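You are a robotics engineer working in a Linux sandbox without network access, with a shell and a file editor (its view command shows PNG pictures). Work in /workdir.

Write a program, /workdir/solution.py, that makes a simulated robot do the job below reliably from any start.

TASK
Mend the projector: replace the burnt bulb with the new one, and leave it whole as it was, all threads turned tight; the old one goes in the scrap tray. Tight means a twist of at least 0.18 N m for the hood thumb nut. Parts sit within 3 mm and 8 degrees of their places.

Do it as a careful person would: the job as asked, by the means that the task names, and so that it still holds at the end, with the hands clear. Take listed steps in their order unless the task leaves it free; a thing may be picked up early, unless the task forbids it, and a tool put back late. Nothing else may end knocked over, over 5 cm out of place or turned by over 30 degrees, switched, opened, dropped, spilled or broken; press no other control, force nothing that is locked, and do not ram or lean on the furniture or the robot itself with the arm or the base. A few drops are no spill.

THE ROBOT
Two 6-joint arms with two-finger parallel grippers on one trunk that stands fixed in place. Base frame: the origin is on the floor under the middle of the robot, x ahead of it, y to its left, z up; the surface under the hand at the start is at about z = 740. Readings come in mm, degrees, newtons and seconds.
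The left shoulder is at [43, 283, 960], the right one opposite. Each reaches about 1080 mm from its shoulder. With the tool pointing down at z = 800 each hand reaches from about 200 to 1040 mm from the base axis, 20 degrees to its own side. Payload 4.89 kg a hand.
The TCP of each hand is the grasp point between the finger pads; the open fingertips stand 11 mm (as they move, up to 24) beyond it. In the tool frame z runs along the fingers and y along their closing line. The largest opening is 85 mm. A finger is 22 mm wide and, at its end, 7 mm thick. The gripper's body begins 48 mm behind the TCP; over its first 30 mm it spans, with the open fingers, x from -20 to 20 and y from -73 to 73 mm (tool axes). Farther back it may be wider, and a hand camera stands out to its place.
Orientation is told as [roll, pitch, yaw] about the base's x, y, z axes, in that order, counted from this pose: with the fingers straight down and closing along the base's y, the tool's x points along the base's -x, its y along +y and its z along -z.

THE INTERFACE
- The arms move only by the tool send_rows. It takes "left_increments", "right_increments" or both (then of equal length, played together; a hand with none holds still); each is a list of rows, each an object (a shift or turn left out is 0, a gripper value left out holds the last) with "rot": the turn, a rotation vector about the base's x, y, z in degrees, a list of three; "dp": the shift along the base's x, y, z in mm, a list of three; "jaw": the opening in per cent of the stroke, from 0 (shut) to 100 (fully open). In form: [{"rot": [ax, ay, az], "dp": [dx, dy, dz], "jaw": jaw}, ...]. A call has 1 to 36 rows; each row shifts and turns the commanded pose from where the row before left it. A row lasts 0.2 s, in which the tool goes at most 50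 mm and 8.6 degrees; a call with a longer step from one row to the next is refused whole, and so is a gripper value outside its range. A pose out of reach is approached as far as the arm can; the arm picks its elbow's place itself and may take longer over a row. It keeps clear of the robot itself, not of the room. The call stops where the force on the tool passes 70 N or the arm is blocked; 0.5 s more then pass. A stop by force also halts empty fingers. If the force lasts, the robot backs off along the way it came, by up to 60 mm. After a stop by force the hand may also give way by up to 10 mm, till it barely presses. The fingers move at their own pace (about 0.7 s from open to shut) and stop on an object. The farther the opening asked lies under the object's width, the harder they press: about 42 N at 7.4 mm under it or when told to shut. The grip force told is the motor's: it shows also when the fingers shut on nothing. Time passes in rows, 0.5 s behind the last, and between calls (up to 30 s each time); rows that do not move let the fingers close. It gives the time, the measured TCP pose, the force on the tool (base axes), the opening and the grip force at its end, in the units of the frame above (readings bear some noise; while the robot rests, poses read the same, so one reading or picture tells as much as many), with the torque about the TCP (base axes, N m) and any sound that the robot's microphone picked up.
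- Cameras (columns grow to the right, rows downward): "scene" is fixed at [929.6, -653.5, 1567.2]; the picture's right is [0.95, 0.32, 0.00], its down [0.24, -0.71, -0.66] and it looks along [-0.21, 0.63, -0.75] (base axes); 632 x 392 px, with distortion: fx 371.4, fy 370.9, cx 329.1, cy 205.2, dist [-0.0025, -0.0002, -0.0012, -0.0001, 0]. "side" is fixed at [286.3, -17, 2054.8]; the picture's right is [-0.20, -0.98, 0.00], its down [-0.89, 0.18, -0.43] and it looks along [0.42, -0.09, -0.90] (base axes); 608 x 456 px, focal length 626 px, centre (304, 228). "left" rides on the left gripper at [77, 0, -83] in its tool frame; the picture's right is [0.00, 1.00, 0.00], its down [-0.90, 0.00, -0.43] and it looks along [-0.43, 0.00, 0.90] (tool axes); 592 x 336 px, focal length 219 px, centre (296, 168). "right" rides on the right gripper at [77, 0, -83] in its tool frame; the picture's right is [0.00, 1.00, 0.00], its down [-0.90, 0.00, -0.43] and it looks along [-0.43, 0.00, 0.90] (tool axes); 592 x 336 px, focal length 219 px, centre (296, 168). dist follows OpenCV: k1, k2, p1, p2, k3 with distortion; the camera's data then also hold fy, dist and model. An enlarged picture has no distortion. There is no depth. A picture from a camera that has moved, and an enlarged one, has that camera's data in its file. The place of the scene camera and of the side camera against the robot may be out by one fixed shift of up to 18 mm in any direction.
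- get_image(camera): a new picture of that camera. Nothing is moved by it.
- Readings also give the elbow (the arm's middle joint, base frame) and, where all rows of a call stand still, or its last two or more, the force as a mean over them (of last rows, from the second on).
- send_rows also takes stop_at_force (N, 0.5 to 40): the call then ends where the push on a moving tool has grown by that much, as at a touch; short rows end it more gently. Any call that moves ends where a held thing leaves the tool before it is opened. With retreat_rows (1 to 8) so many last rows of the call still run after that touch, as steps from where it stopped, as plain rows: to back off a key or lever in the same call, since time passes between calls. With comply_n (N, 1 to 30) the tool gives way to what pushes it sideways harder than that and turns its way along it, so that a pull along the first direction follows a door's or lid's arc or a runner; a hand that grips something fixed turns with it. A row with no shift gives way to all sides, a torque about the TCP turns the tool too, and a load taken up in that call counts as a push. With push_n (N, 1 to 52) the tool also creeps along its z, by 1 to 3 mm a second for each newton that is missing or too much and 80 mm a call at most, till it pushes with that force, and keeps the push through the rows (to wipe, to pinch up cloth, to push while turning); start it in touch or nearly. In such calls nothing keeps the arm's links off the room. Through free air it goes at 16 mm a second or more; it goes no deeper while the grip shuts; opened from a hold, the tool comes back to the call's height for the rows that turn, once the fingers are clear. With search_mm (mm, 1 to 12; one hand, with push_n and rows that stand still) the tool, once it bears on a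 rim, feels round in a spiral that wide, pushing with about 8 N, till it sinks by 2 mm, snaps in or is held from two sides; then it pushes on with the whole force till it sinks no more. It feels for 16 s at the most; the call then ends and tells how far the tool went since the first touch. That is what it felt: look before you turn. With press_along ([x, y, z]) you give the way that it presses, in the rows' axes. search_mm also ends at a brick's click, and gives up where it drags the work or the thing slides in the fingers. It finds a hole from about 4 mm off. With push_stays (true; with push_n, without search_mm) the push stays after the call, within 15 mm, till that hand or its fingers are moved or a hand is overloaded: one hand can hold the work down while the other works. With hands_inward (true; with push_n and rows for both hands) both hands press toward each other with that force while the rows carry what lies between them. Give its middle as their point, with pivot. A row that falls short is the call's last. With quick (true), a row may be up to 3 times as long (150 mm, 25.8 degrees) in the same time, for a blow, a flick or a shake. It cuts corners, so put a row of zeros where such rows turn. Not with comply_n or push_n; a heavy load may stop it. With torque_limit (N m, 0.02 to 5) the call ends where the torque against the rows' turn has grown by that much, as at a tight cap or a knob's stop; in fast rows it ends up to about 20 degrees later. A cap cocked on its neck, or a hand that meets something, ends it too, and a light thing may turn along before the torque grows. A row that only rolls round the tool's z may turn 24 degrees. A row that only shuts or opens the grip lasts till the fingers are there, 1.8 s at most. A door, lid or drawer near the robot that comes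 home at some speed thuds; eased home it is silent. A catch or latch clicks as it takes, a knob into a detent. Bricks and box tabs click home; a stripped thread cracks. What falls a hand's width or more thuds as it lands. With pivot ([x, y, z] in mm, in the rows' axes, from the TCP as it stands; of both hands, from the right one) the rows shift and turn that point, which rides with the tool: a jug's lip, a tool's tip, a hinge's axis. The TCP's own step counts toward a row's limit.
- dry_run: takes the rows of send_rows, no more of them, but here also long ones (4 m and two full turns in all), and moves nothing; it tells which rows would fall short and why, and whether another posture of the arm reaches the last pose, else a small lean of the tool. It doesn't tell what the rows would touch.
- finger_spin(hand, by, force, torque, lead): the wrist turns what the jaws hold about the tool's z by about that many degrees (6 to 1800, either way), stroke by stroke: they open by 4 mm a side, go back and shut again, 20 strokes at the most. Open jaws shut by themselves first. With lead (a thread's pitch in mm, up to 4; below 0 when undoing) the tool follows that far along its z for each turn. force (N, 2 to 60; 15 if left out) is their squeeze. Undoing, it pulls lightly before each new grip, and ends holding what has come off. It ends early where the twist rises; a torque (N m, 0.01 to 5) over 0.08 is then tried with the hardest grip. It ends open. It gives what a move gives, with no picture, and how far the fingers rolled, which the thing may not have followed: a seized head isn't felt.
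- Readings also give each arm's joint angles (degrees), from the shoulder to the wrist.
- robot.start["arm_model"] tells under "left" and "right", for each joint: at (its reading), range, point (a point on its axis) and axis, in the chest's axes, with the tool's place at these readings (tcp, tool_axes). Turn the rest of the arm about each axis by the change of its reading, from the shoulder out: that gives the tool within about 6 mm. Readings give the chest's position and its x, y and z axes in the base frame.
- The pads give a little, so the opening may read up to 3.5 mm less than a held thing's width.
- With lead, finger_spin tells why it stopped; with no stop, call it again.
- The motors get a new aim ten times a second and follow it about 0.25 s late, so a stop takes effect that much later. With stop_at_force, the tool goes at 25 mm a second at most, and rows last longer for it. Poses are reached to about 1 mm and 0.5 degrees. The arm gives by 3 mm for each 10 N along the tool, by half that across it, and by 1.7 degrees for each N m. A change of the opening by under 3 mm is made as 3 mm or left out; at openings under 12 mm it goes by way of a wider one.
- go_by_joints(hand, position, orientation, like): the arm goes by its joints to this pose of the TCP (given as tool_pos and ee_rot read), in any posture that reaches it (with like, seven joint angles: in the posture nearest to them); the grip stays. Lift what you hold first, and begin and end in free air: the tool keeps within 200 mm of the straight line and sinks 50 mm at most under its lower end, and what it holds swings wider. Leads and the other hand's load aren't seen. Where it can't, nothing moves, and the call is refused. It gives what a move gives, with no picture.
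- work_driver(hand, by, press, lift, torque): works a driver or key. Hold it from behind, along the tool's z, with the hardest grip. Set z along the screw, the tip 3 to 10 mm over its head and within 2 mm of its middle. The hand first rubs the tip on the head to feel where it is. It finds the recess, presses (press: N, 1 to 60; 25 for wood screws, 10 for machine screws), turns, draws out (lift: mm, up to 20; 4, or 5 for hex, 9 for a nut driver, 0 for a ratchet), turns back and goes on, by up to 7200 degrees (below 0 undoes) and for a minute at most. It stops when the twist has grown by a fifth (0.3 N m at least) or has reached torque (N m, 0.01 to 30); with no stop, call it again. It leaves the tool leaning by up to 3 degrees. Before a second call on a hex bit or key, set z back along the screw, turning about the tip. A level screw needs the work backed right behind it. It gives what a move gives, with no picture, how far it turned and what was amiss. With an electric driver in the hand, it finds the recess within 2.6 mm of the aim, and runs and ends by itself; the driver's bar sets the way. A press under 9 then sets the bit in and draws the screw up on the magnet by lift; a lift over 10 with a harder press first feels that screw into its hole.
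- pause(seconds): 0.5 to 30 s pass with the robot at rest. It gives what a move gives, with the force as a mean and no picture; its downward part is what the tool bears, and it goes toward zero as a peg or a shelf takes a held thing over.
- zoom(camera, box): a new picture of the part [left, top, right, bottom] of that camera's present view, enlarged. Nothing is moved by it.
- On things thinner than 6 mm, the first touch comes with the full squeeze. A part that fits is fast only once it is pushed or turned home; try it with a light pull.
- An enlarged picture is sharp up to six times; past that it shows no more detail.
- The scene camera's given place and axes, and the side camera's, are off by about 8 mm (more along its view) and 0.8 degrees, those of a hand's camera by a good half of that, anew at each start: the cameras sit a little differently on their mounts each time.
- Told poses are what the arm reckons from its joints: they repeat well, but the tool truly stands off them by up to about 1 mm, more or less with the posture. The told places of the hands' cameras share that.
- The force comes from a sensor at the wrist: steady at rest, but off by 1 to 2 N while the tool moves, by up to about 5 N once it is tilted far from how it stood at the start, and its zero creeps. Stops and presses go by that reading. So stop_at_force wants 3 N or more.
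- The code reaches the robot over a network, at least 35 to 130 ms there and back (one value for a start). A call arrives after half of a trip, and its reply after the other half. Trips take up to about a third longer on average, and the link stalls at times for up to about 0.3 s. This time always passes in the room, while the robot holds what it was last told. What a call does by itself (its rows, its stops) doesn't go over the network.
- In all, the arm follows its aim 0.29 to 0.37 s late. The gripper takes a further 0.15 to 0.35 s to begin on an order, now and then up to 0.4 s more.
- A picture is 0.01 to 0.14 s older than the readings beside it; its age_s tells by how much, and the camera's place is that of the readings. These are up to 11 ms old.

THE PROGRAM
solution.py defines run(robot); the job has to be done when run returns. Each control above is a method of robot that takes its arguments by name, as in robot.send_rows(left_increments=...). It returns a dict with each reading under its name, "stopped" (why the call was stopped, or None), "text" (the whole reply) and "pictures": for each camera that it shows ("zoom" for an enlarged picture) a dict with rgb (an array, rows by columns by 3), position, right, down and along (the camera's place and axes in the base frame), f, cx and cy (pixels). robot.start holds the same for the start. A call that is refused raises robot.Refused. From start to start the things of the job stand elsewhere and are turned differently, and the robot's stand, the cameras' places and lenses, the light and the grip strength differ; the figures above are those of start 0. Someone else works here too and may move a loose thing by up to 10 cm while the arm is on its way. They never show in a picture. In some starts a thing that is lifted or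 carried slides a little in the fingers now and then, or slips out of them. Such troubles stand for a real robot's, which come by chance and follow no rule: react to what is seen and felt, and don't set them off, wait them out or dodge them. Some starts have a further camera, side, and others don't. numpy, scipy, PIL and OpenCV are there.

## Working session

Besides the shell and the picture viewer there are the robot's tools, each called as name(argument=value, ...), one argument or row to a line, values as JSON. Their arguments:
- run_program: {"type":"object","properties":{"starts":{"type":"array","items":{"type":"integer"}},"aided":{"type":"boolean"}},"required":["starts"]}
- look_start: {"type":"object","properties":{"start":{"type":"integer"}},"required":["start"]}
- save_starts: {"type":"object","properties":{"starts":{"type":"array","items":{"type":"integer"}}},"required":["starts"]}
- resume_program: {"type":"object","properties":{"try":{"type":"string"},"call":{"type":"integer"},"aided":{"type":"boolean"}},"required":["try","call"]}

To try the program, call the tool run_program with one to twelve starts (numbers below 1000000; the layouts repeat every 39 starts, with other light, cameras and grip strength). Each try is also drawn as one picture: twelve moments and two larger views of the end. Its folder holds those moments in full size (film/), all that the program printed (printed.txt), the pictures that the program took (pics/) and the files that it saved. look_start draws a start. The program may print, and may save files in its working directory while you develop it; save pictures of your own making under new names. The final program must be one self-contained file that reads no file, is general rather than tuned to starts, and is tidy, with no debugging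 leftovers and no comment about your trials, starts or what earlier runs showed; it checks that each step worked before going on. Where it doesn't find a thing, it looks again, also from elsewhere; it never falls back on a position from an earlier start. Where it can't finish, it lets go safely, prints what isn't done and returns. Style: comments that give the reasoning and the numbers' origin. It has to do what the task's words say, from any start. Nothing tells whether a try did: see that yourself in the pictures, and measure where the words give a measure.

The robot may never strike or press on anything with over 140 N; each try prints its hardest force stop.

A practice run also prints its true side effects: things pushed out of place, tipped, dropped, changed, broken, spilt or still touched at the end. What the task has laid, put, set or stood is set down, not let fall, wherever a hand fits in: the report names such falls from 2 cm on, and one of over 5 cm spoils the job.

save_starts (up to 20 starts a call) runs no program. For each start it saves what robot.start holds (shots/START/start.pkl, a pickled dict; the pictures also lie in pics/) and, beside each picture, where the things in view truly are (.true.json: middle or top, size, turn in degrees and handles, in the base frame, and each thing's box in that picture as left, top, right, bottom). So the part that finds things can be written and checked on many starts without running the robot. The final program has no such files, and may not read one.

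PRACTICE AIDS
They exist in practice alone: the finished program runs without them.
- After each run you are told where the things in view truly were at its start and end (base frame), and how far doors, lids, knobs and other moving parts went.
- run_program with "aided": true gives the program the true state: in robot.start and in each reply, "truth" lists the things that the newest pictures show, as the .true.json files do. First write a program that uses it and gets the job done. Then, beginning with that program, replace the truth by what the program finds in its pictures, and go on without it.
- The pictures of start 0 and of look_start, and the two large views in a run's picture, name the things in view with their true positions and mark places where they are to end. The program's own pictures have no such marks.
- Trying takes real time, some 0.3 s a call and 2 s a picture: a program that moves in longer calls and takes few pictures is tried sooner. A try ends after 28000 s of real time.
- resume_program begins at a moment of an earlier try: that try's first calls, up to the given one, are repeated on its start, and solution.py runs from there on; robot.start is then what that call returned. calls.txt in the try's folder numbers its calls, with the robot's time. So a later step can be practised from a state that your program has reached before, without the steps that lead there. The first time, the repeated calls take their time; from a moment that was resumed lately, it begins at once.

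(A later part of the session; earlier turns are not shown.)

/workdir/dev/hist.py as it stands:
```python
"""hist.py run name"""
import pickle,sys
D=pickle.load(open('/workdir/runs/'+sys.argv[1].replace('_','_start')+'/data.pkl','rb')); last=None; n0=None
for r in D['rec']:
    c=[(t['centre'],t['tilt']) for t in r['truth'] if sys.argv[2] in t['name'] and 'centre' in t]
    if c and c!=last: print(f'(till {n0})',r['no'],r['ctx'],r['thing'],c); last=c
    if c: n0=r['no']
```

run_program(
  starts=[40,41,42,43,44,48,55,57,58,45,47,51],
  aided=true,
)

```text
start 40: the program ran to its end; ended at 1211 s after 573 calls; force stops 0; side effects: none; picture: runs/016_start40/film.png
truly, at the start (base frame, mm): lamp hood middle [880.0, 202.0, 830.0], turned -90.0 degrees; new bulb middle [752.0, 101.0, 752.0], turned 153.0 degrees; hood thumb nut middle [904.0, 256.0, 876.0], turned -90.0 degrees; hood thumb nut middle [856.0, 148.0, 876.0], turned -90.0 degrees; scrap tray top [907.0, -106.0, 744.0], turned -83.0 degrees
truly, at the end (base frame, mm): lamp chimney middle [880.0, 202.0, 812.0], turned -83.0 degrees; lamp hood middle [880.0, 202.0, 830.0], turned -90.0 degrees; new bulb middle [880.0, 202.0, 806.0], turned -76.0 degrees; hood thumb nut middle [904.0, 256.0, 876.0], turned 80.0 degrees; hood thumb nut middle [856.0, 148.0, 876.0], turned 14.0 degrees; burnt bulb middle [906.0, -107.0, 757.0], turned -84.0 degrees; scrap tray top [907.0, -106.0, 744.0], turned -83.0 degrees
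183:DROP thumb nut [834. 373. 900.] | 190:!the thumb nut slipped out of the fingers. | 311:DROP thumb nut [729. 230. 763.] | 318:!the thumb nut slipped out of the fingers. | 345:DROP hood [880. 202. 865.] | 352:!the hood slipped out of the fingers. | 430:DROP chimney [637. 173. 892.] | 437:!the chimney slipped out of the fingers. | 714:!the hood is not where it was. | 948:T 0.33 N m. | 968:!the thumb nut is not between the fingers. | 1176:T 0.37 N m. | 1211:OK

start 41: the program ran to its end; ended at 1225 s after 596 calls; force stops 0; side effects: none; picture: runs/016_start41/film.png
truly, at the start (base frame, mm): lamp hood middle [830.0, 152.0, 830.0], turned -90.0 degrees; new bulb middle [670.0, 15.0, 752.0], turned 66.0 degrees; hood thumb nut middle [854.0, 206.0, 876.0], turned -90.0 degrees; hood thumb nut middle [806.0, 98.0, 876.0], turned -90.0 degrees; scrap tray top [858.0, -272.0, 744.0], turned -61.0 degrees
truly, at the end (base frame, mm): lamp chimney middle [831.0, 151.0, 812.0], turned -14.0 degrees; lamp hood middle [830.0, 153.0, 830.0], turned -90.0 degrees; new bulb middle [830.0, 152.0, 806.0], turned 91.0 degrees; hood thumb nut middle [854.0, 206.0, 876.0], turned 16.0 degrees; hood thumb nut middle [806.0, 98.0, 876.0], turned 8.0 degrees; burnt bulb middle [856.0, -275.0, 757.0], turned -91.0 degrees; scrap tray top [858.0, -272.0, 744.0], turned -61.0 degrees
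390:!the chimney slipped out of the fingers. | 424:DROP chimney [831. 155. 853.] | 432:!the chimney slipped out of the fingers. | 595:DROP new bulb [668.  13. 772.] | 602:!the new bulb slipped out of the fingers. | 654:DROP new bulb [590.  20. 766.] | 660:!the new bulb came down on something. | 695:DROP new bulb [578. -69. 788.] | 702:!the new bulb slipped out of the fingers. | 1043:T 0.31 N m. | 1191:T 0.29 N m. | 1225:OK

start 42: the program ran to its end; ended at 1154 s after 585 calls; force stops 0; side effects: none; picture: runs/016_start42/film.png
truly, at the start (base frame, mm): lamp hood middle [830.0, 252.0, 830.0], turned -90.0 degrees; new bulb middle [784.0, -122.0, 752.0], turned -83.0 degrees; hood thumb nut middle [854.0, 306.0, 876.0], turned -90.0 degrees; hood thumb nut middle [806.0, 198.0, 876.0], turned -90.0 degrees; scrap tray top [954.0, -152.0, 744.0], turned -92.0 degrees
truly, at the end (base frame, mm): lamp chimney middle [830.0, 252.0, 812.0], turned -90.0 degrees; lamp hood middle [830.0, 252.0, 830.0], turned -90.0 degrees; new bulb middle [830.0, 252.0, 806.0], turned -48.0 degrees; hood thumb nut middle [854.0, 306.0, 876.0], turned 21.0 degrees; hood thumb nut middle [806.0, 198.0, 876.0], turned 17.0 degrees; burnt bulb middle [960.0, -152.0, 756.0], turned 103.0 degrees; scrap tray top [954.0, -152.0, 744.0], turned -92.0 degrees
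439:DROP burnt bulb [672.  71. 867.] | 446:!the burnt bulb slipped out of the fingers. | 546:DROP new bulb [717. -94. 773.] | 553:!the new bulb slipped out of the fingers. | 626:DROP new bulb [ 577. -125.  787.] | 632:!the new bulb slipped out of the fingers. | 742:DROP new bulb [830. 252. 807.] | 982:T 0.28 N m. | 1121:T 0.31 N m. | 1154:OK

start 43: the program ran to its end; ended at 1369 s after 680 calls; force stops 0; side effects: none; picture: runs/016_start43/film.png
truly, at the start (base frame, mm): lamp hood middle [880.0, 202.0, 830.0], turned -90.0 degrees; new bulb middle [710.0, -35.0, 752.0], turned -171.0 degrees; hood thumb nut middle [904.0, 256.0, 876.0], turned -90.0 degrees; hood thumb nut middle [856.0, 148.0, 876.0], turned -90.0 degrees; scrap tray top [913.0, -178.0, 744.0], turned 10.0 degrees; projector body middle [880.0, 140.0, 809.0], turned -90.0 degrees
truly, at the end (base frame, mm): lamp hood middle [880.0, 202.0, 830.0], turned 90.0 degrees; new bulb middle [880.0, 202.0, 806.0], turned 0.0 degrees; hood thumb nut middle [904.0, 256.0, 876.0], turned 14.0 degrees; hood thumb nut middle [856.0, 148.0, 876.0], turned 82.0 degrees; burnt bulb middle [912.0, -178.0, 757.0], turned -80.0 degrees; scrap tray top [913.0, -178.0, 744.0], turned 10.0 degrees
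324:DROP hood [881. 202. 920.] | 331:!the hood slipped out of the fingers. | 506:DROP burnt bulb [621.  79. 786.] | 661:!the chimney slipped out of the fingers. | 856:DROP thumb nut [774. 149. 899.] | 863:!the thumb nut slipped out of the fingers. | 895:!the thumb nut is not between the fingers. | 945:DROP thumb nut [708.  58. 767.] | 951:!the thumb nut slipped out of the fingers. | 1188:T 0.30 N m. | 1330:T 0.32 N m. | 1368:OK

start 44: the program ran to its end; ended at 2567 s after 795 calls; force stops 0; side effects: none; picture: runs/016_start44/film.png
truly, at the start (base frame, mm): lamp hood middle [830.0, 102.0, 830.0], turned -90.0 degrees; new bulb middle [693.0, 38.0, 752.0], turned -135.0 degrees; hood thumb nut middle [854.0, 156.0, 876.0], turned -90.0 degrees; hood thumb nut middle [806.0, 48.0, 876.0], turned -90.0 degrees; scrap tray top [836.0, -230.0, 744.0], turned -118.0 degrees
truly, at the end (base frame, mm): lamp chimney middle [830.0, 102.0, 812.0], turned -99.0 degrees; lamp hood middle [898.0, 371.0, 797.0], turned -79.0 degrees; new bulb middle [830.0, 102.0, 806.0], turned 14.0 degrees; hood thumb nut middle [835.0, 284.0, 749.0], turned -117.0 degrees; hood thumb nut middle [670.0, 151.0, 749.0], turned -123.0 degrees; burnt bulb middle [836.0, -232.0, 757.0], turned -88.0 degrees; scrap tray top [836.0, -230.0, 744.0], turned -118.0 degrees
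333:DROP hood [639. 319. 950.] | 340:!the hood slipped out of the fingers. | 450:!the chimney slipped out of the fingers. | 573:DROP new bulb [694.  37. 768.] | 621:DROP new bulb [648.  -7. 847.] | 629:!the new bulb slipped out of the fingers. | 672:DROP new bulb [630. -60. 788.] | 678:!the new bulb came down on something. | 765:!the chimney is not where it was. | 852:!the chimney is not where it was. | 1076:!no hand can get at the hood. | 1144:!no hand can get at the hood. | 1227:!no hand can get at the hood. | 1767:!no hand can get at the hood. | 1862:!no hand can get at the hood. | 1962:!no hand can get at the hood. | 2049:!no hand can get at the hood. | 2445:!no hand can get at the hood. | 2538:!no hand can get at the hood. | 2567:Not done, not in its final place: hood, thumb nut, thumb nut.

start 48: the program ran to its end; ended at 561 s after 268 calls; force stops 0; side effects: pj burnt was dropped, not set down; picture: runs/016_start48/film.png
truly, at the start (base frame, mm): lamp hood middle [880.0, 152.0, 830.0], turned -90.0 degrees; new bulb middle [910.0, -94.0, 752.0], turned -162.0 degrees; hood thumb nut middle [904.0, 206.0, 876.0], turned -90.0 degrees; hood thumb nut middle [856.0, 98.0, 876.0], turned -90.0 degrees; scrap tray top [877.0, -252.0, 744.0], turned -84.0 degrees
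truly, at the end (base frame, mm): lamp chimney middle [630.0, 201.0, 780.0], turned -111.0 degrees; lamp hood middle [650.0, 410.0, 797.0], turned -76.0 degrees; new bulb middle [910.0, -94.0, 752.0], turned -162.0 degrees; hood thumb nut middle [831.0, 330.0, 749.0], turned -124.0 degrees; hood thumb nut middle [721.0, 100.0, 749.0], turned -135.0 degrees; burnt bulb middle [852.0, -281.0, 757.0], turned 35.0 degrees; scrap tray top [878.0, -252.0, 744.0], turned -84.0 degrees
434:DROP burnt bulb [839. 114. 920.] | 441:!the burnt bulb slipped out of the fingers. | 491:DROP burnt bulb [ 876. -253.  863.] | 498:!the burnt bulb slipped out of the fingers. | 542:!the right hand has no free way. | 542:!the right hand has no free way. | 542:!the right hand has no free way. | 542:!the right hand has no free way. | 542:!the right hand has no free way. | 542:!the right hand has no free way. | 542:!the right hand has no free way. | 542:!the right hand has no free way. | 542:!the right hand has no free way. | 560:Not done, not in its final place: new bulb, chimney, hood, thumb nut, thumb nut.

start 55: the program ran to its end; ended at 1220 s after 593 calls; force stops 0; side effects: none; picture: runs/016_start55/film.png
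truly, at the start (base frame, mm): lamp hood middle [780.0, 252.0, 830.0], turned -90.0 degrees; new bulb middle [643.0, 69.0, 752.0], turned 178.0 degrees; hood thumb nut middle [804.0, 306.0, 876.0], turned -90.0 degrees; hood thumb nut middle [756.0, 198.0, 876.0], turned -90.0 degrees; scrap tray top [890.0, -167.0, 744.0], turned -68.0 degrees; projector body middle [780.0, 190.0, 809.0], turned -90.0 degrees
truly, at the end (base frame, mm): lamp chimney middle [780.0, 252.0, 812.0], turned -76.0 degrees; lamp hood middle [780.0, 251.0, 830.0], turned 90.0 degrees; new bulb middle [779.0, 252.0, 806.0], turned 1.0 degrees; hood thumb nut middle [803.0, 306.0, 876.0], turned 60.0 degrees; hood thumb nut middle [756.0, 198.0, 876.0], turned 14.0 degrees; burnt bulb middle [888.0, -169.0, 757.0], turned -83.0 degrees; scrap tray top [890.0, -167.0, 744.0], turned -68.0 degrees
173:DROP thumb nut [804. 313. 901.] | 180:!the thumb nut slipped out of the fingers. | 238:!the thumb nut is not where it was. | 461:DROP hood [780. 252. 921.] | 468:!the hood slipped out of the fingers. | 503:DROP hood [780. 252. 880.] | 510:!the hood slipped out of the fingers. | 588:DROP chimney [510. 120. 823.] | 595:!the chimney slipped out of the fingers. | 804:!the chimney is not where it was. | 1051:T 0.43 N m. | 1187:T 0.28 N m. | 1220:OK

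start 57: the program ran to its end; ended at 1196 s after 584 calls; force stops 0; side effects: none; picture: runs/016_start57/film.png
truly, at the start (base frame, mm): lamp hood middle [780.0, 152.0, 830.0], turned -90.0 degrees; new bulb middle [639.0, 20.0, 752.0], turned 157.0 degrees; hood thumb nut middle [804.0, 206.0, 876.0], turned -90.0 degrees; hood thumb nut middle [756.0, 98.0, 876.0], turned -90.0 degrees; scrap tray top [870.0, -246.0, 744.0], turned 81.0 degrees; scrap tray middle [870.0, -246.0, 754.0], turned 81.0 degrees
truly, at the end (base frame, mm): lamp chimney middle [780.0, 152.0, 812.0], turned -35.0 degrees; lamp hood middle [780.0, 151.0, 830.0], turned -90.0 degrees; new bulb middle [779.0, 152.0, 806.0], turned 136.0 degrees; hood thumb nut middle [803.0, 206.0, 876.0], turned -78.0 degrees; hood thumb nut middle [755.0, 98.0, 876.0], turned 7.0 degrees; burnt bulb middle [872.0, -248.0, 756.0], turned -69.0 degrees; scrap tray top [870.0, -246.0, 744.0], turned 81.0 degrees
184:DROP thumb nut [801. 330. 874.] | 192:!the thumb nut slipped out of the fingers. | 378:DROP chimney [704. 192. 892.] | 386:!the chimney slipped out of the fingers. | 452:DROP burnt bulb [520. 200. 791.] | 458:!the burnt bulb came down on something. | 503:DROP burnt bulb [ 804. -185.  865.] | 510:!the burnt bulb slipped out of the fingers. | 946:T 0.32 N m. | 1163:T 0.31 N m. | 1196:OK

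start 58: the program ran to its end; ended at 1287 s after 608 calls; force stops 0; side effects: none; picture: runs/016_start58/film.png
truly, at the start (base frame, mm): lamp hood middle [830.0, 202.0, 830.0], turned -90.0 degrees; new bulb middle [694.0, 65.0, 752.0], turned 111.0 degrees; hood thumb nut middle [854.0, 256.0, 876.0], turned -90.0 degrees; hood thumb nut middle [806.0, 148.0, 876.0], turned -90.0 degrees; scrap tray top [823.0, -166.0, 744.0], turned 61.0 degrees; projector body middle [830.0, 140.0, 809.0], turned -90.0 degrees
truly, at the end (base frame, mm): lamp chimney middle [829.0, 202.0, 812.0], turned -71.0 degrees; lamp hood middle [829.0, 202.0, 830.0], turned -90.0 degrees; new bulb middle [829.0, 202.0, 806.0], turned -26.0 degrees; hood thumb nut middle [853.0, 256.0, 876.0], turned 22.0 degrees; hood thumb nut middle [806.0, 148.0, 876.0], turned 14.0 degrees; burnt bulb middle [830.0, -171.0, 757.0], turned -119.0 degrees; scrap tray top [823.0, -166.0, 744.0], turned 61.0 degrees
319:DROP hood [830. 203. 876.] | 326:!the hood slipped out of the fingers. | 363:DROP hood [831. 201. 920.] | 370:!the hood slipped out of the fingers. | 447:DROP chimney [717. 174. 892.] | 454:!the chimney slipped out of the fingers. | 533:DROP burnt bulb [ 822. -166.  820.] | 539:!the burnt bulb slipped out of the fingers. | 1121:T 0.34 N m. | 1256:T 0.28 N m. | 1287:OK

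start 45: the program ran to its end; ended at 1365 s after 693 calls; force stops 0; side effects: none; picture: runs/016_start45/film.png
truly, at the start (base frame, mm): lamp hood middle [780.0, 252.0, 830.0], turned -90.0 degrees; new bulb middle [712.0, -53.0, 752.0], turned -95.0 degrees; hood thumb nut middle [804.0, 306.0, 876.0], turned -90.0 degrees; hood thumb nut middle [756.0, 198.0, 876.0], turned -90.0 degrees; scrap tray top [846.0, -167.0, 744.0], turned -56.0 degrees; projector body middle [780.0, 190.0, 809.0], turned -90.0 degrees; scrap tray middle [846.0, -167.0, 754.0], turned -56.0 degrees; leaflet middle [1014.0, 268.0, 873.0], turned -82.0 degrees
truly, at the end (base frame, mm): lamp hood middle [780.0, 252.0, 830.0], turned 90.0 degrees; new bulb middle [780.0, 252.0, 806.0], turned 120.0 degrees; hood thumb nut middle [804.0, 306.0, 876.0], turned 116.0 degrees; hood thumb nut middle [756.0, 198.0, 876.0], turned 17.0 degrees; scrap tray top [846.0, -167.0, 744.0], turned -56.0 degrees
312:DROP hood [780. 252. 884.] | 319:!the hood slipped out of the fingers. | 391:DROP chimney [723. 195. 942.] | 398:!the chimney slipped out of the fingers. | 488:DROP burnt bulb [760. -88. 858.] | 495:!the burnt bulb slipped out of the fingers. | 559:!the new bulb is not where it was. | 611:DROP new bulb [488. -94. 767.] | 758:!the chimney is not where it was. | 844:!the hood slipped out of the fingers. | 1042:T 0.32 N m. | 1073:!the thumb nut slipped out of the fingers. | 1223:T 0.30 N m. | 1226:!the thumb nut does not sit right. | 1226:!no hand can get at the thumb nut. | 1247:!no hand can get at the thumb nut. | 1308:!the studs were not made out well. | 1318:!the thumb nut needs another grip. | 1318:!no hand can get at the thumb nut. | 1354:!a stud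 was not made out. | 1358:!a stud was not made out. | 1365:Not done, not in its final place: thumb nut.

start 47: the program ran to its end; ended at 2783 s after 1143 calls; force stops 0; side effects: pj burnt was dropped, not set down; picture: runs/016_start47/film.png
truly, at the start (base frame, mm): lamp hood middle [780.0, 202.0, 830.0], turned -90.0 degrees; new bulb middle [673.0, -143.0, 752.0], turned 28.0 degrees; hood thumb nut middle [804.0, 256.0, 876.0], turned -90.0 degrees; hood thumb nut middle [756.0, 148.0, 876.0], turned -90.0 degrees; scrap tray top [896.0, -181.0, 744.0], turned -61.0 degrees; projector body middle [780.0, 140.0, 809.0], turned -90.0 degrees
truly, at the end (base frame, mm): lamp hood middle [779.0, 202.0, 830.0], turned -90.0 degrees; new bulb middle [780.0, 202.0, 806.0], turned -121.0 degrees; hood thumb nut middle [804.0, 256.0, 876.0], turned -149.0 degrees; hood thumb nut middle [756.0, 148.0, 876.0], turned 40.0 degrees; burnt bulb middle [895.0, -151.0, 757.0], turned 64.0 degrees; scrap tray top [897.0, -184.0, 744.0], turned -60.0 degrees
188:DROP thumb nut [804. 277. 900.] | 195:!the thumb nut slipped out of the fingers. | 236:!the thumb nut slipped out of the fingers. | 350:DROP thumb nut [641. 149. 901.] | 357:!the thumb nut slipped out of the fingers. | 421:DROP chimney [780. 202. 878.] | 428:!the chimney slipped out of the fingers. | 549:DROP burnt bulb [ 857. -137.  874.] | 556:!the burnt bulb slipped out of the fingers. | 822:!the burnt bulb is not where it was. | 1079:!the burnt bulb is not where it was. | 1344:!no hand can get at the burnt bulb. | 1674:!the burnt bulb is not where it was. | 2309:T 0.31 N m. | 2470:T 0.29 N m. | 2495:!the burnt bulb is not where it was. | 2783:OK

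start 51: the program ran to its end; ended at 1267 s after 616 calls; force stops 0; side effects: none; picture: runs/016_start51/film.png
truly, at the start (base frame, mm): lamp hood middle [730.0, 152.0, 830.0], turned -90.0 degrees; new bulb middle [584.0, 148.0, 752.0], turned -158.0 degrees; hood thumb nut middle [754.0, 206.0, 876.0], turned -90.0 degrees; hood thumb nut middle [706.0, 98.0, 876.0], turned -90.0 degrees; scrap tray top [798.0, -194.0, 744.0], turned -24.0 degrees; projector body middle [730.0, 90.0, 809.0], turned -90.0 degrees; scrap tray middle [798.0, -194.0, 754.0], turned -24.0 degrees
truly, at the end (base frame, mm): lamp chimney middle [730.0, 152.0, 812.0], turned -90.0 degrees; lamp hood middle [729.0, 152.0, 830.0], turned -90.0 degrees; new bulb middle [730.0, 152.0, 806.0], turned -56.0 degrees; hood thumb nut middle [753.0, 206.0, 876.0], turned 14.0 degrees; hood thumb nut middle [706.0, 98.0, 876.0], turned 19.0 degrees; burnt bulb middle [796.0, -192.0, 756.0], turned 98.0 degrees; scrap tray top [798.0, -194.0, 744.0], turned -24.0 degrees
406:DROP burnt bulb [594. -41. 950.] | 412:!the burnt bulb slipped out of the fingers. | 534:!the new bulb is not where it was. | 577:DROP new bulb [598. 104. 807.] | 584:!the new bulb slipped out of the fingers. | 619:!the new bulb is not between the fingers. | 631:!the new bulb is not between the fingers. | 664:DROP new bulb [515.  -3. 828.] | 671:!the new bulb slipped out of the fingers. | 720:DROP new bulb [512. -14. 801.] | 727:!the new bulb slipped out of the fingers. | 1088:T 0.31 N m. | 1233:T 0.33 N m. | 1267:OK
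```

```bash
cd /workdir; python3 dev/hist.py 016_44 'lamp hood' | cut -c1-110; dev/lg 016_start44 1000 1076 | grep -v '< plan' | tail -8; echo; dev/lg 016_start48 498 542 | head -20; echo; dev/lg 016_start45 1223 1226 | grep -v '< plan' | head
```

```text
(till None) 3 survey None [([830.0, 102.0, 830.0], 0)]
(till 110) 145 measure_hold thumb nut [([830.0, 102.0, 831.0], 0)]
(till 161) 164 measure_hold hood [([830.0, 102.0, 950.0], 0)]
(till 164) 172 seek hood [([898.0, 371.0, 797.0], 146)]
 1060 < measure_hold chimney None [829.3 101.9 852.] tilt0 b-120 err [0.3 0. 0.] truetilt 0
 1062 > insert left [830. 101.7 771.8] tilt0 b-120
 1076 locate 521 [6. 6. 0. 0. 0. 0.] -> [0.1 0. 0. 0. 0. 0.] e1.00 c1.00
 1076 < inspect chimney True [830.1 101.7 771.8] tilt0 b-0 err [0.1 -0.3 -0.2] truetilt 0
 1076 > mount hood
 1076 > set_aside hood
## 1076 Setback: no hand can get at the hood.
 1076 > seek hood

## 498 Setback: the burnt bulb slipped out of the fingers.
 498 > seek burnt bulb
 505 locate 254 [8. 8. 0. 0. 0. 0.] -> [3.8 -12.6 0. 0. 0. 0.] e0.13 c0.83
 505 locate 254 [8. 8. 8. 12. 12. 0.] -> [3.1 -3. 12.2 -37. -20.6 -0.5] e0.34 c0.93
 505 < inspect burnt bulb False [929.5 -544.5 739.8] tilt0 b0 err [77.5 -263.5 16.8] truetilt 90 cpu4.4
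 505 locate 255 [8. 8. 0. 0. 0. 0.] -> [-0.3 1. 0. 0. 0. 0.] e0.28 c0.71
 505 locate 255 [8. 8. 8. 12. 12. 0.] -> [-2.1 5.9 5. -37.3 -23.7 -2.7] e0.35 c0.83
 505 < inspect burnt bulb False [1096. -559. 739.8] tilt0 b0 err [244. -278. 16.8] truetilt 90 cpu3.4
 505 < spot burnt bulb None None true [([852.0, -281.0, 757.0], 90)] cpu15.1
 525 locate 259 [8. 8. 0. 0. 0. 0.] -> [-5. 2.4 0. 0. 0. 0.] e0.29 c0.74
 525 locate 259 [8. 8. 8. 12. 12. 0.] -> [3.9 -1.1 10.6 6.6 14. -0.1] e0.34 c0.83
 525 < inspect burnt bulb False [453.5 -178.5 739.8] tilt0 b0 err [-398.5 102.5 16.8] truetilt 90 cpu3.6
 525 locate 260 [8. 8. 0. 0. 0. 0.] -> [-0.1 0. 0. 0. 0. 0.] e0.31 c0.74
 525 locate 260 [8. 8. 8. 12. 12. 0.] -> [9.1 -3.3 -3.7 9.5 25. 0.] e0.36 c0.86
 525 < inspect burnt bulb False [441.5 -173.5 739.8] tilt0 b0 err [-410.5 107.5 16.8] truetilt 90 cpu2.8
 525 < spot burnt bulb None None true [([852.0, -281.0, 757.0], 90)] cpu10.4
 542 locate 266 [8. 8. 0. 0. 0. 13.6] -> [0.3 -0.3 0. 0. 0. 0.1] e0.85 c0.66
 542 < inspect burnt bulb True [832.3 -253.7 756.3] tilt90 b-55 err [0. -0.4 -0.7] truetilt 90
 542 < spot burnt bulb None [832.3 -253.7 756.3] tilt90 b-55 err [0. -0.4 -0.7] truetilt 90 cpu8.1
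 542 > scrap burnt bulb

## 1223 A thumb nut is turned to 0.30 N m.
 1226 locate 620 [6. 6. 0. 0. 0. 0.] -> [-1.7 2.1 0. 0. 0. 0.] e0.67 c0.67
 1226 < inspect thumb nut True [802.2 307.9 866.8] tilt0 b0 err [-1.8 1.9 -0.2] truetilt 180
 1226 locate 621 [6. 6. 14. 0. 0. 0.] -> [2.3 -2.4 -12.2 0. 0. 0.] e0.92 c0.85
 1226 < inspect thumb nut True [806.1 303.4 854.6] tilt0 b0 err [2.1 -2.6 -12.4] truetilt 180
## 1226 Setback: the thumb nut does not sit right.
 1226 > mount thumb nut
 1226 > set_aside thumb nut
## 1226 Setback: no hand can get at the thumb nut.
 1226 > seek thumb nut
```

```bash
cd /workdir; python3 dev/hist.py 016_47 'burnt' | cut -c1-110; dev/lg 016_start47 556 830 | grep 'locate\|inspect\|##' | head -24 | cut -c1-140
```

```text
(till None) 207 inspect chimney [([780.0, 202.0, 806.0], 0)]
(till 251) 258 measure_hold burnt bulb [([780.0, 201.0, 830.0], 0)]
(till 258) 262 measure_hold burnt bulb [([520.0, 190.0, 794.0], 0)]
(till 262) 268 inspect burnt bulb [([520.0, 190.0, 774.0], 0)]
(till 277) 280 measure_hold burnt bulb [([520.0, 190.0, 794.0], 0)]
(till 280) 289 seek burnt bulb [([895.0, -151.0, 757.0], 90)]
## 556 Setback: the burnt bulb slipped out of the fingers.
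 562 locate 293 [8. 8. 0. 0. 0. 0.] -> [-0.5 0.6 0. 0. 0. 0.] e0.39 c0.77
 562 locate 293 [8. 8. 8. 12. 12. 0.] -> [0.3 -1.5 9.1 -33.5 -14.4 -0.4] e0.50 c0.86
 562 < inspect burnt bulb False [920.5 -510. 740.4] tilt0 b0 err [25.5 -359. 17.4] truetilt 90 cpu4.0
 562 locate 294 [8. 8. 0. 0. 0. 0.] -> [-1.6 2. 0. 0. 0. 0.] e0.54 c0.71
 562 locate 294 [8. 8. 8. 12. 12. 0.] -> [-2.2 2.9 1.7 -19.3 -11.7 0.2] e0.61 c0.80
 562 < inspect burnt bulb False [1002.5 -509.5 740.4] tilt0 b0 err [107.5 -358.5 17.4] truetilt 90 cpu4.1
 581 locate 300 [8. 8. 0. 0. 0. 0.] -> [-8.6 2.5 0. 0. 0. 0.] e0.43 c0.75
 581 locate 300 [8. 8. 8. 12. 12. 0.] -> [1.9 0. 4.8 4.3 18.4 0.1] e0.47 c0.85
 581 < inspect burnt bulb False [352.5 -104.5 740.4] tilt0 b0 err [-542.5 46.5 17.4] truetilt 90 cpu3.0
 581 locate 301 [8. 8. 0. 0. 0. 0.] -> [-5.6 1.4 0. 0. 0. 0.] e0.37 c0.75
 581 locate 301 [8. 8. 8. 12. 12. 0.] -> [6.1 -2.2 13.3 5.2 23.1 -0.3] e0.46 c0.85
 581 < inspect burnt bulb False [362.5 -106.5 740.4] tilt0 b0 err [-532.5 44.5 17.4] truetilt 90 cpu3.4
 602 locate 306 [8. 8. 0. 0. 0. 0.] -> [-1.9 0.3 0. 0. 0. 0.] e0.46 c0.77
 602 locate 306 [8. 8. 8. 12. 12. 0.] -> [-6.7 -3. 9.8 -33.2 -14.1 0.] e0.62 c0.91
 602 < inspect burnt bulb False [990. -508.5 740.4] tilt0 b0 err [95. -357.5 17.4] truetilt 90 cpu4.5
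 602 locate 307 [8. 8. 0. 0. 0. 13.6] -> [12.3 1.7 0. 0. 0. -11.4] e0.41 c0.88
 602 locate 307 [8. 8. 8. 0. 12. 13.6] -> [4.3 -2.7 7.2 0.4 -1.4 -15.1] e0.32 c1.00
 602 < inspect burnt bulb False [1010.1 -486.6 752.9] tilt90 b-114 err [101. -366.5 -4.1] truetilt 90 cpu4.4
 629 locate 317 [8. 8. 0. 0. 0. 13.6] -> [11. -1.6 0. 0. 0. -1.] e0.40 c0.55
 629 locate 317 [8. 8. 8. 0. 12. 13.6] -> [1.1 -26.3 -14. 0.1 -12.5 22.7] e0.69 c0.65
 629 < inspect burnt bulb False [842.5 -516.5 752.9] tilt90 b0 err [-18.5 -365.5 -4.1] truetilt 90 cpu4.2
 629 locate 318 [8. 8. 0. 0. 0. 13.6] -> [-4.7 0.3 0. 0. 0. 3.9] e0.37 c0.51
 629 locate 318 [8. 8. 8. 0. 12. 13.6] -> [3.3 -20.5 -11.7 -0.5 -12. 23.8] e0.68 c0.65
```

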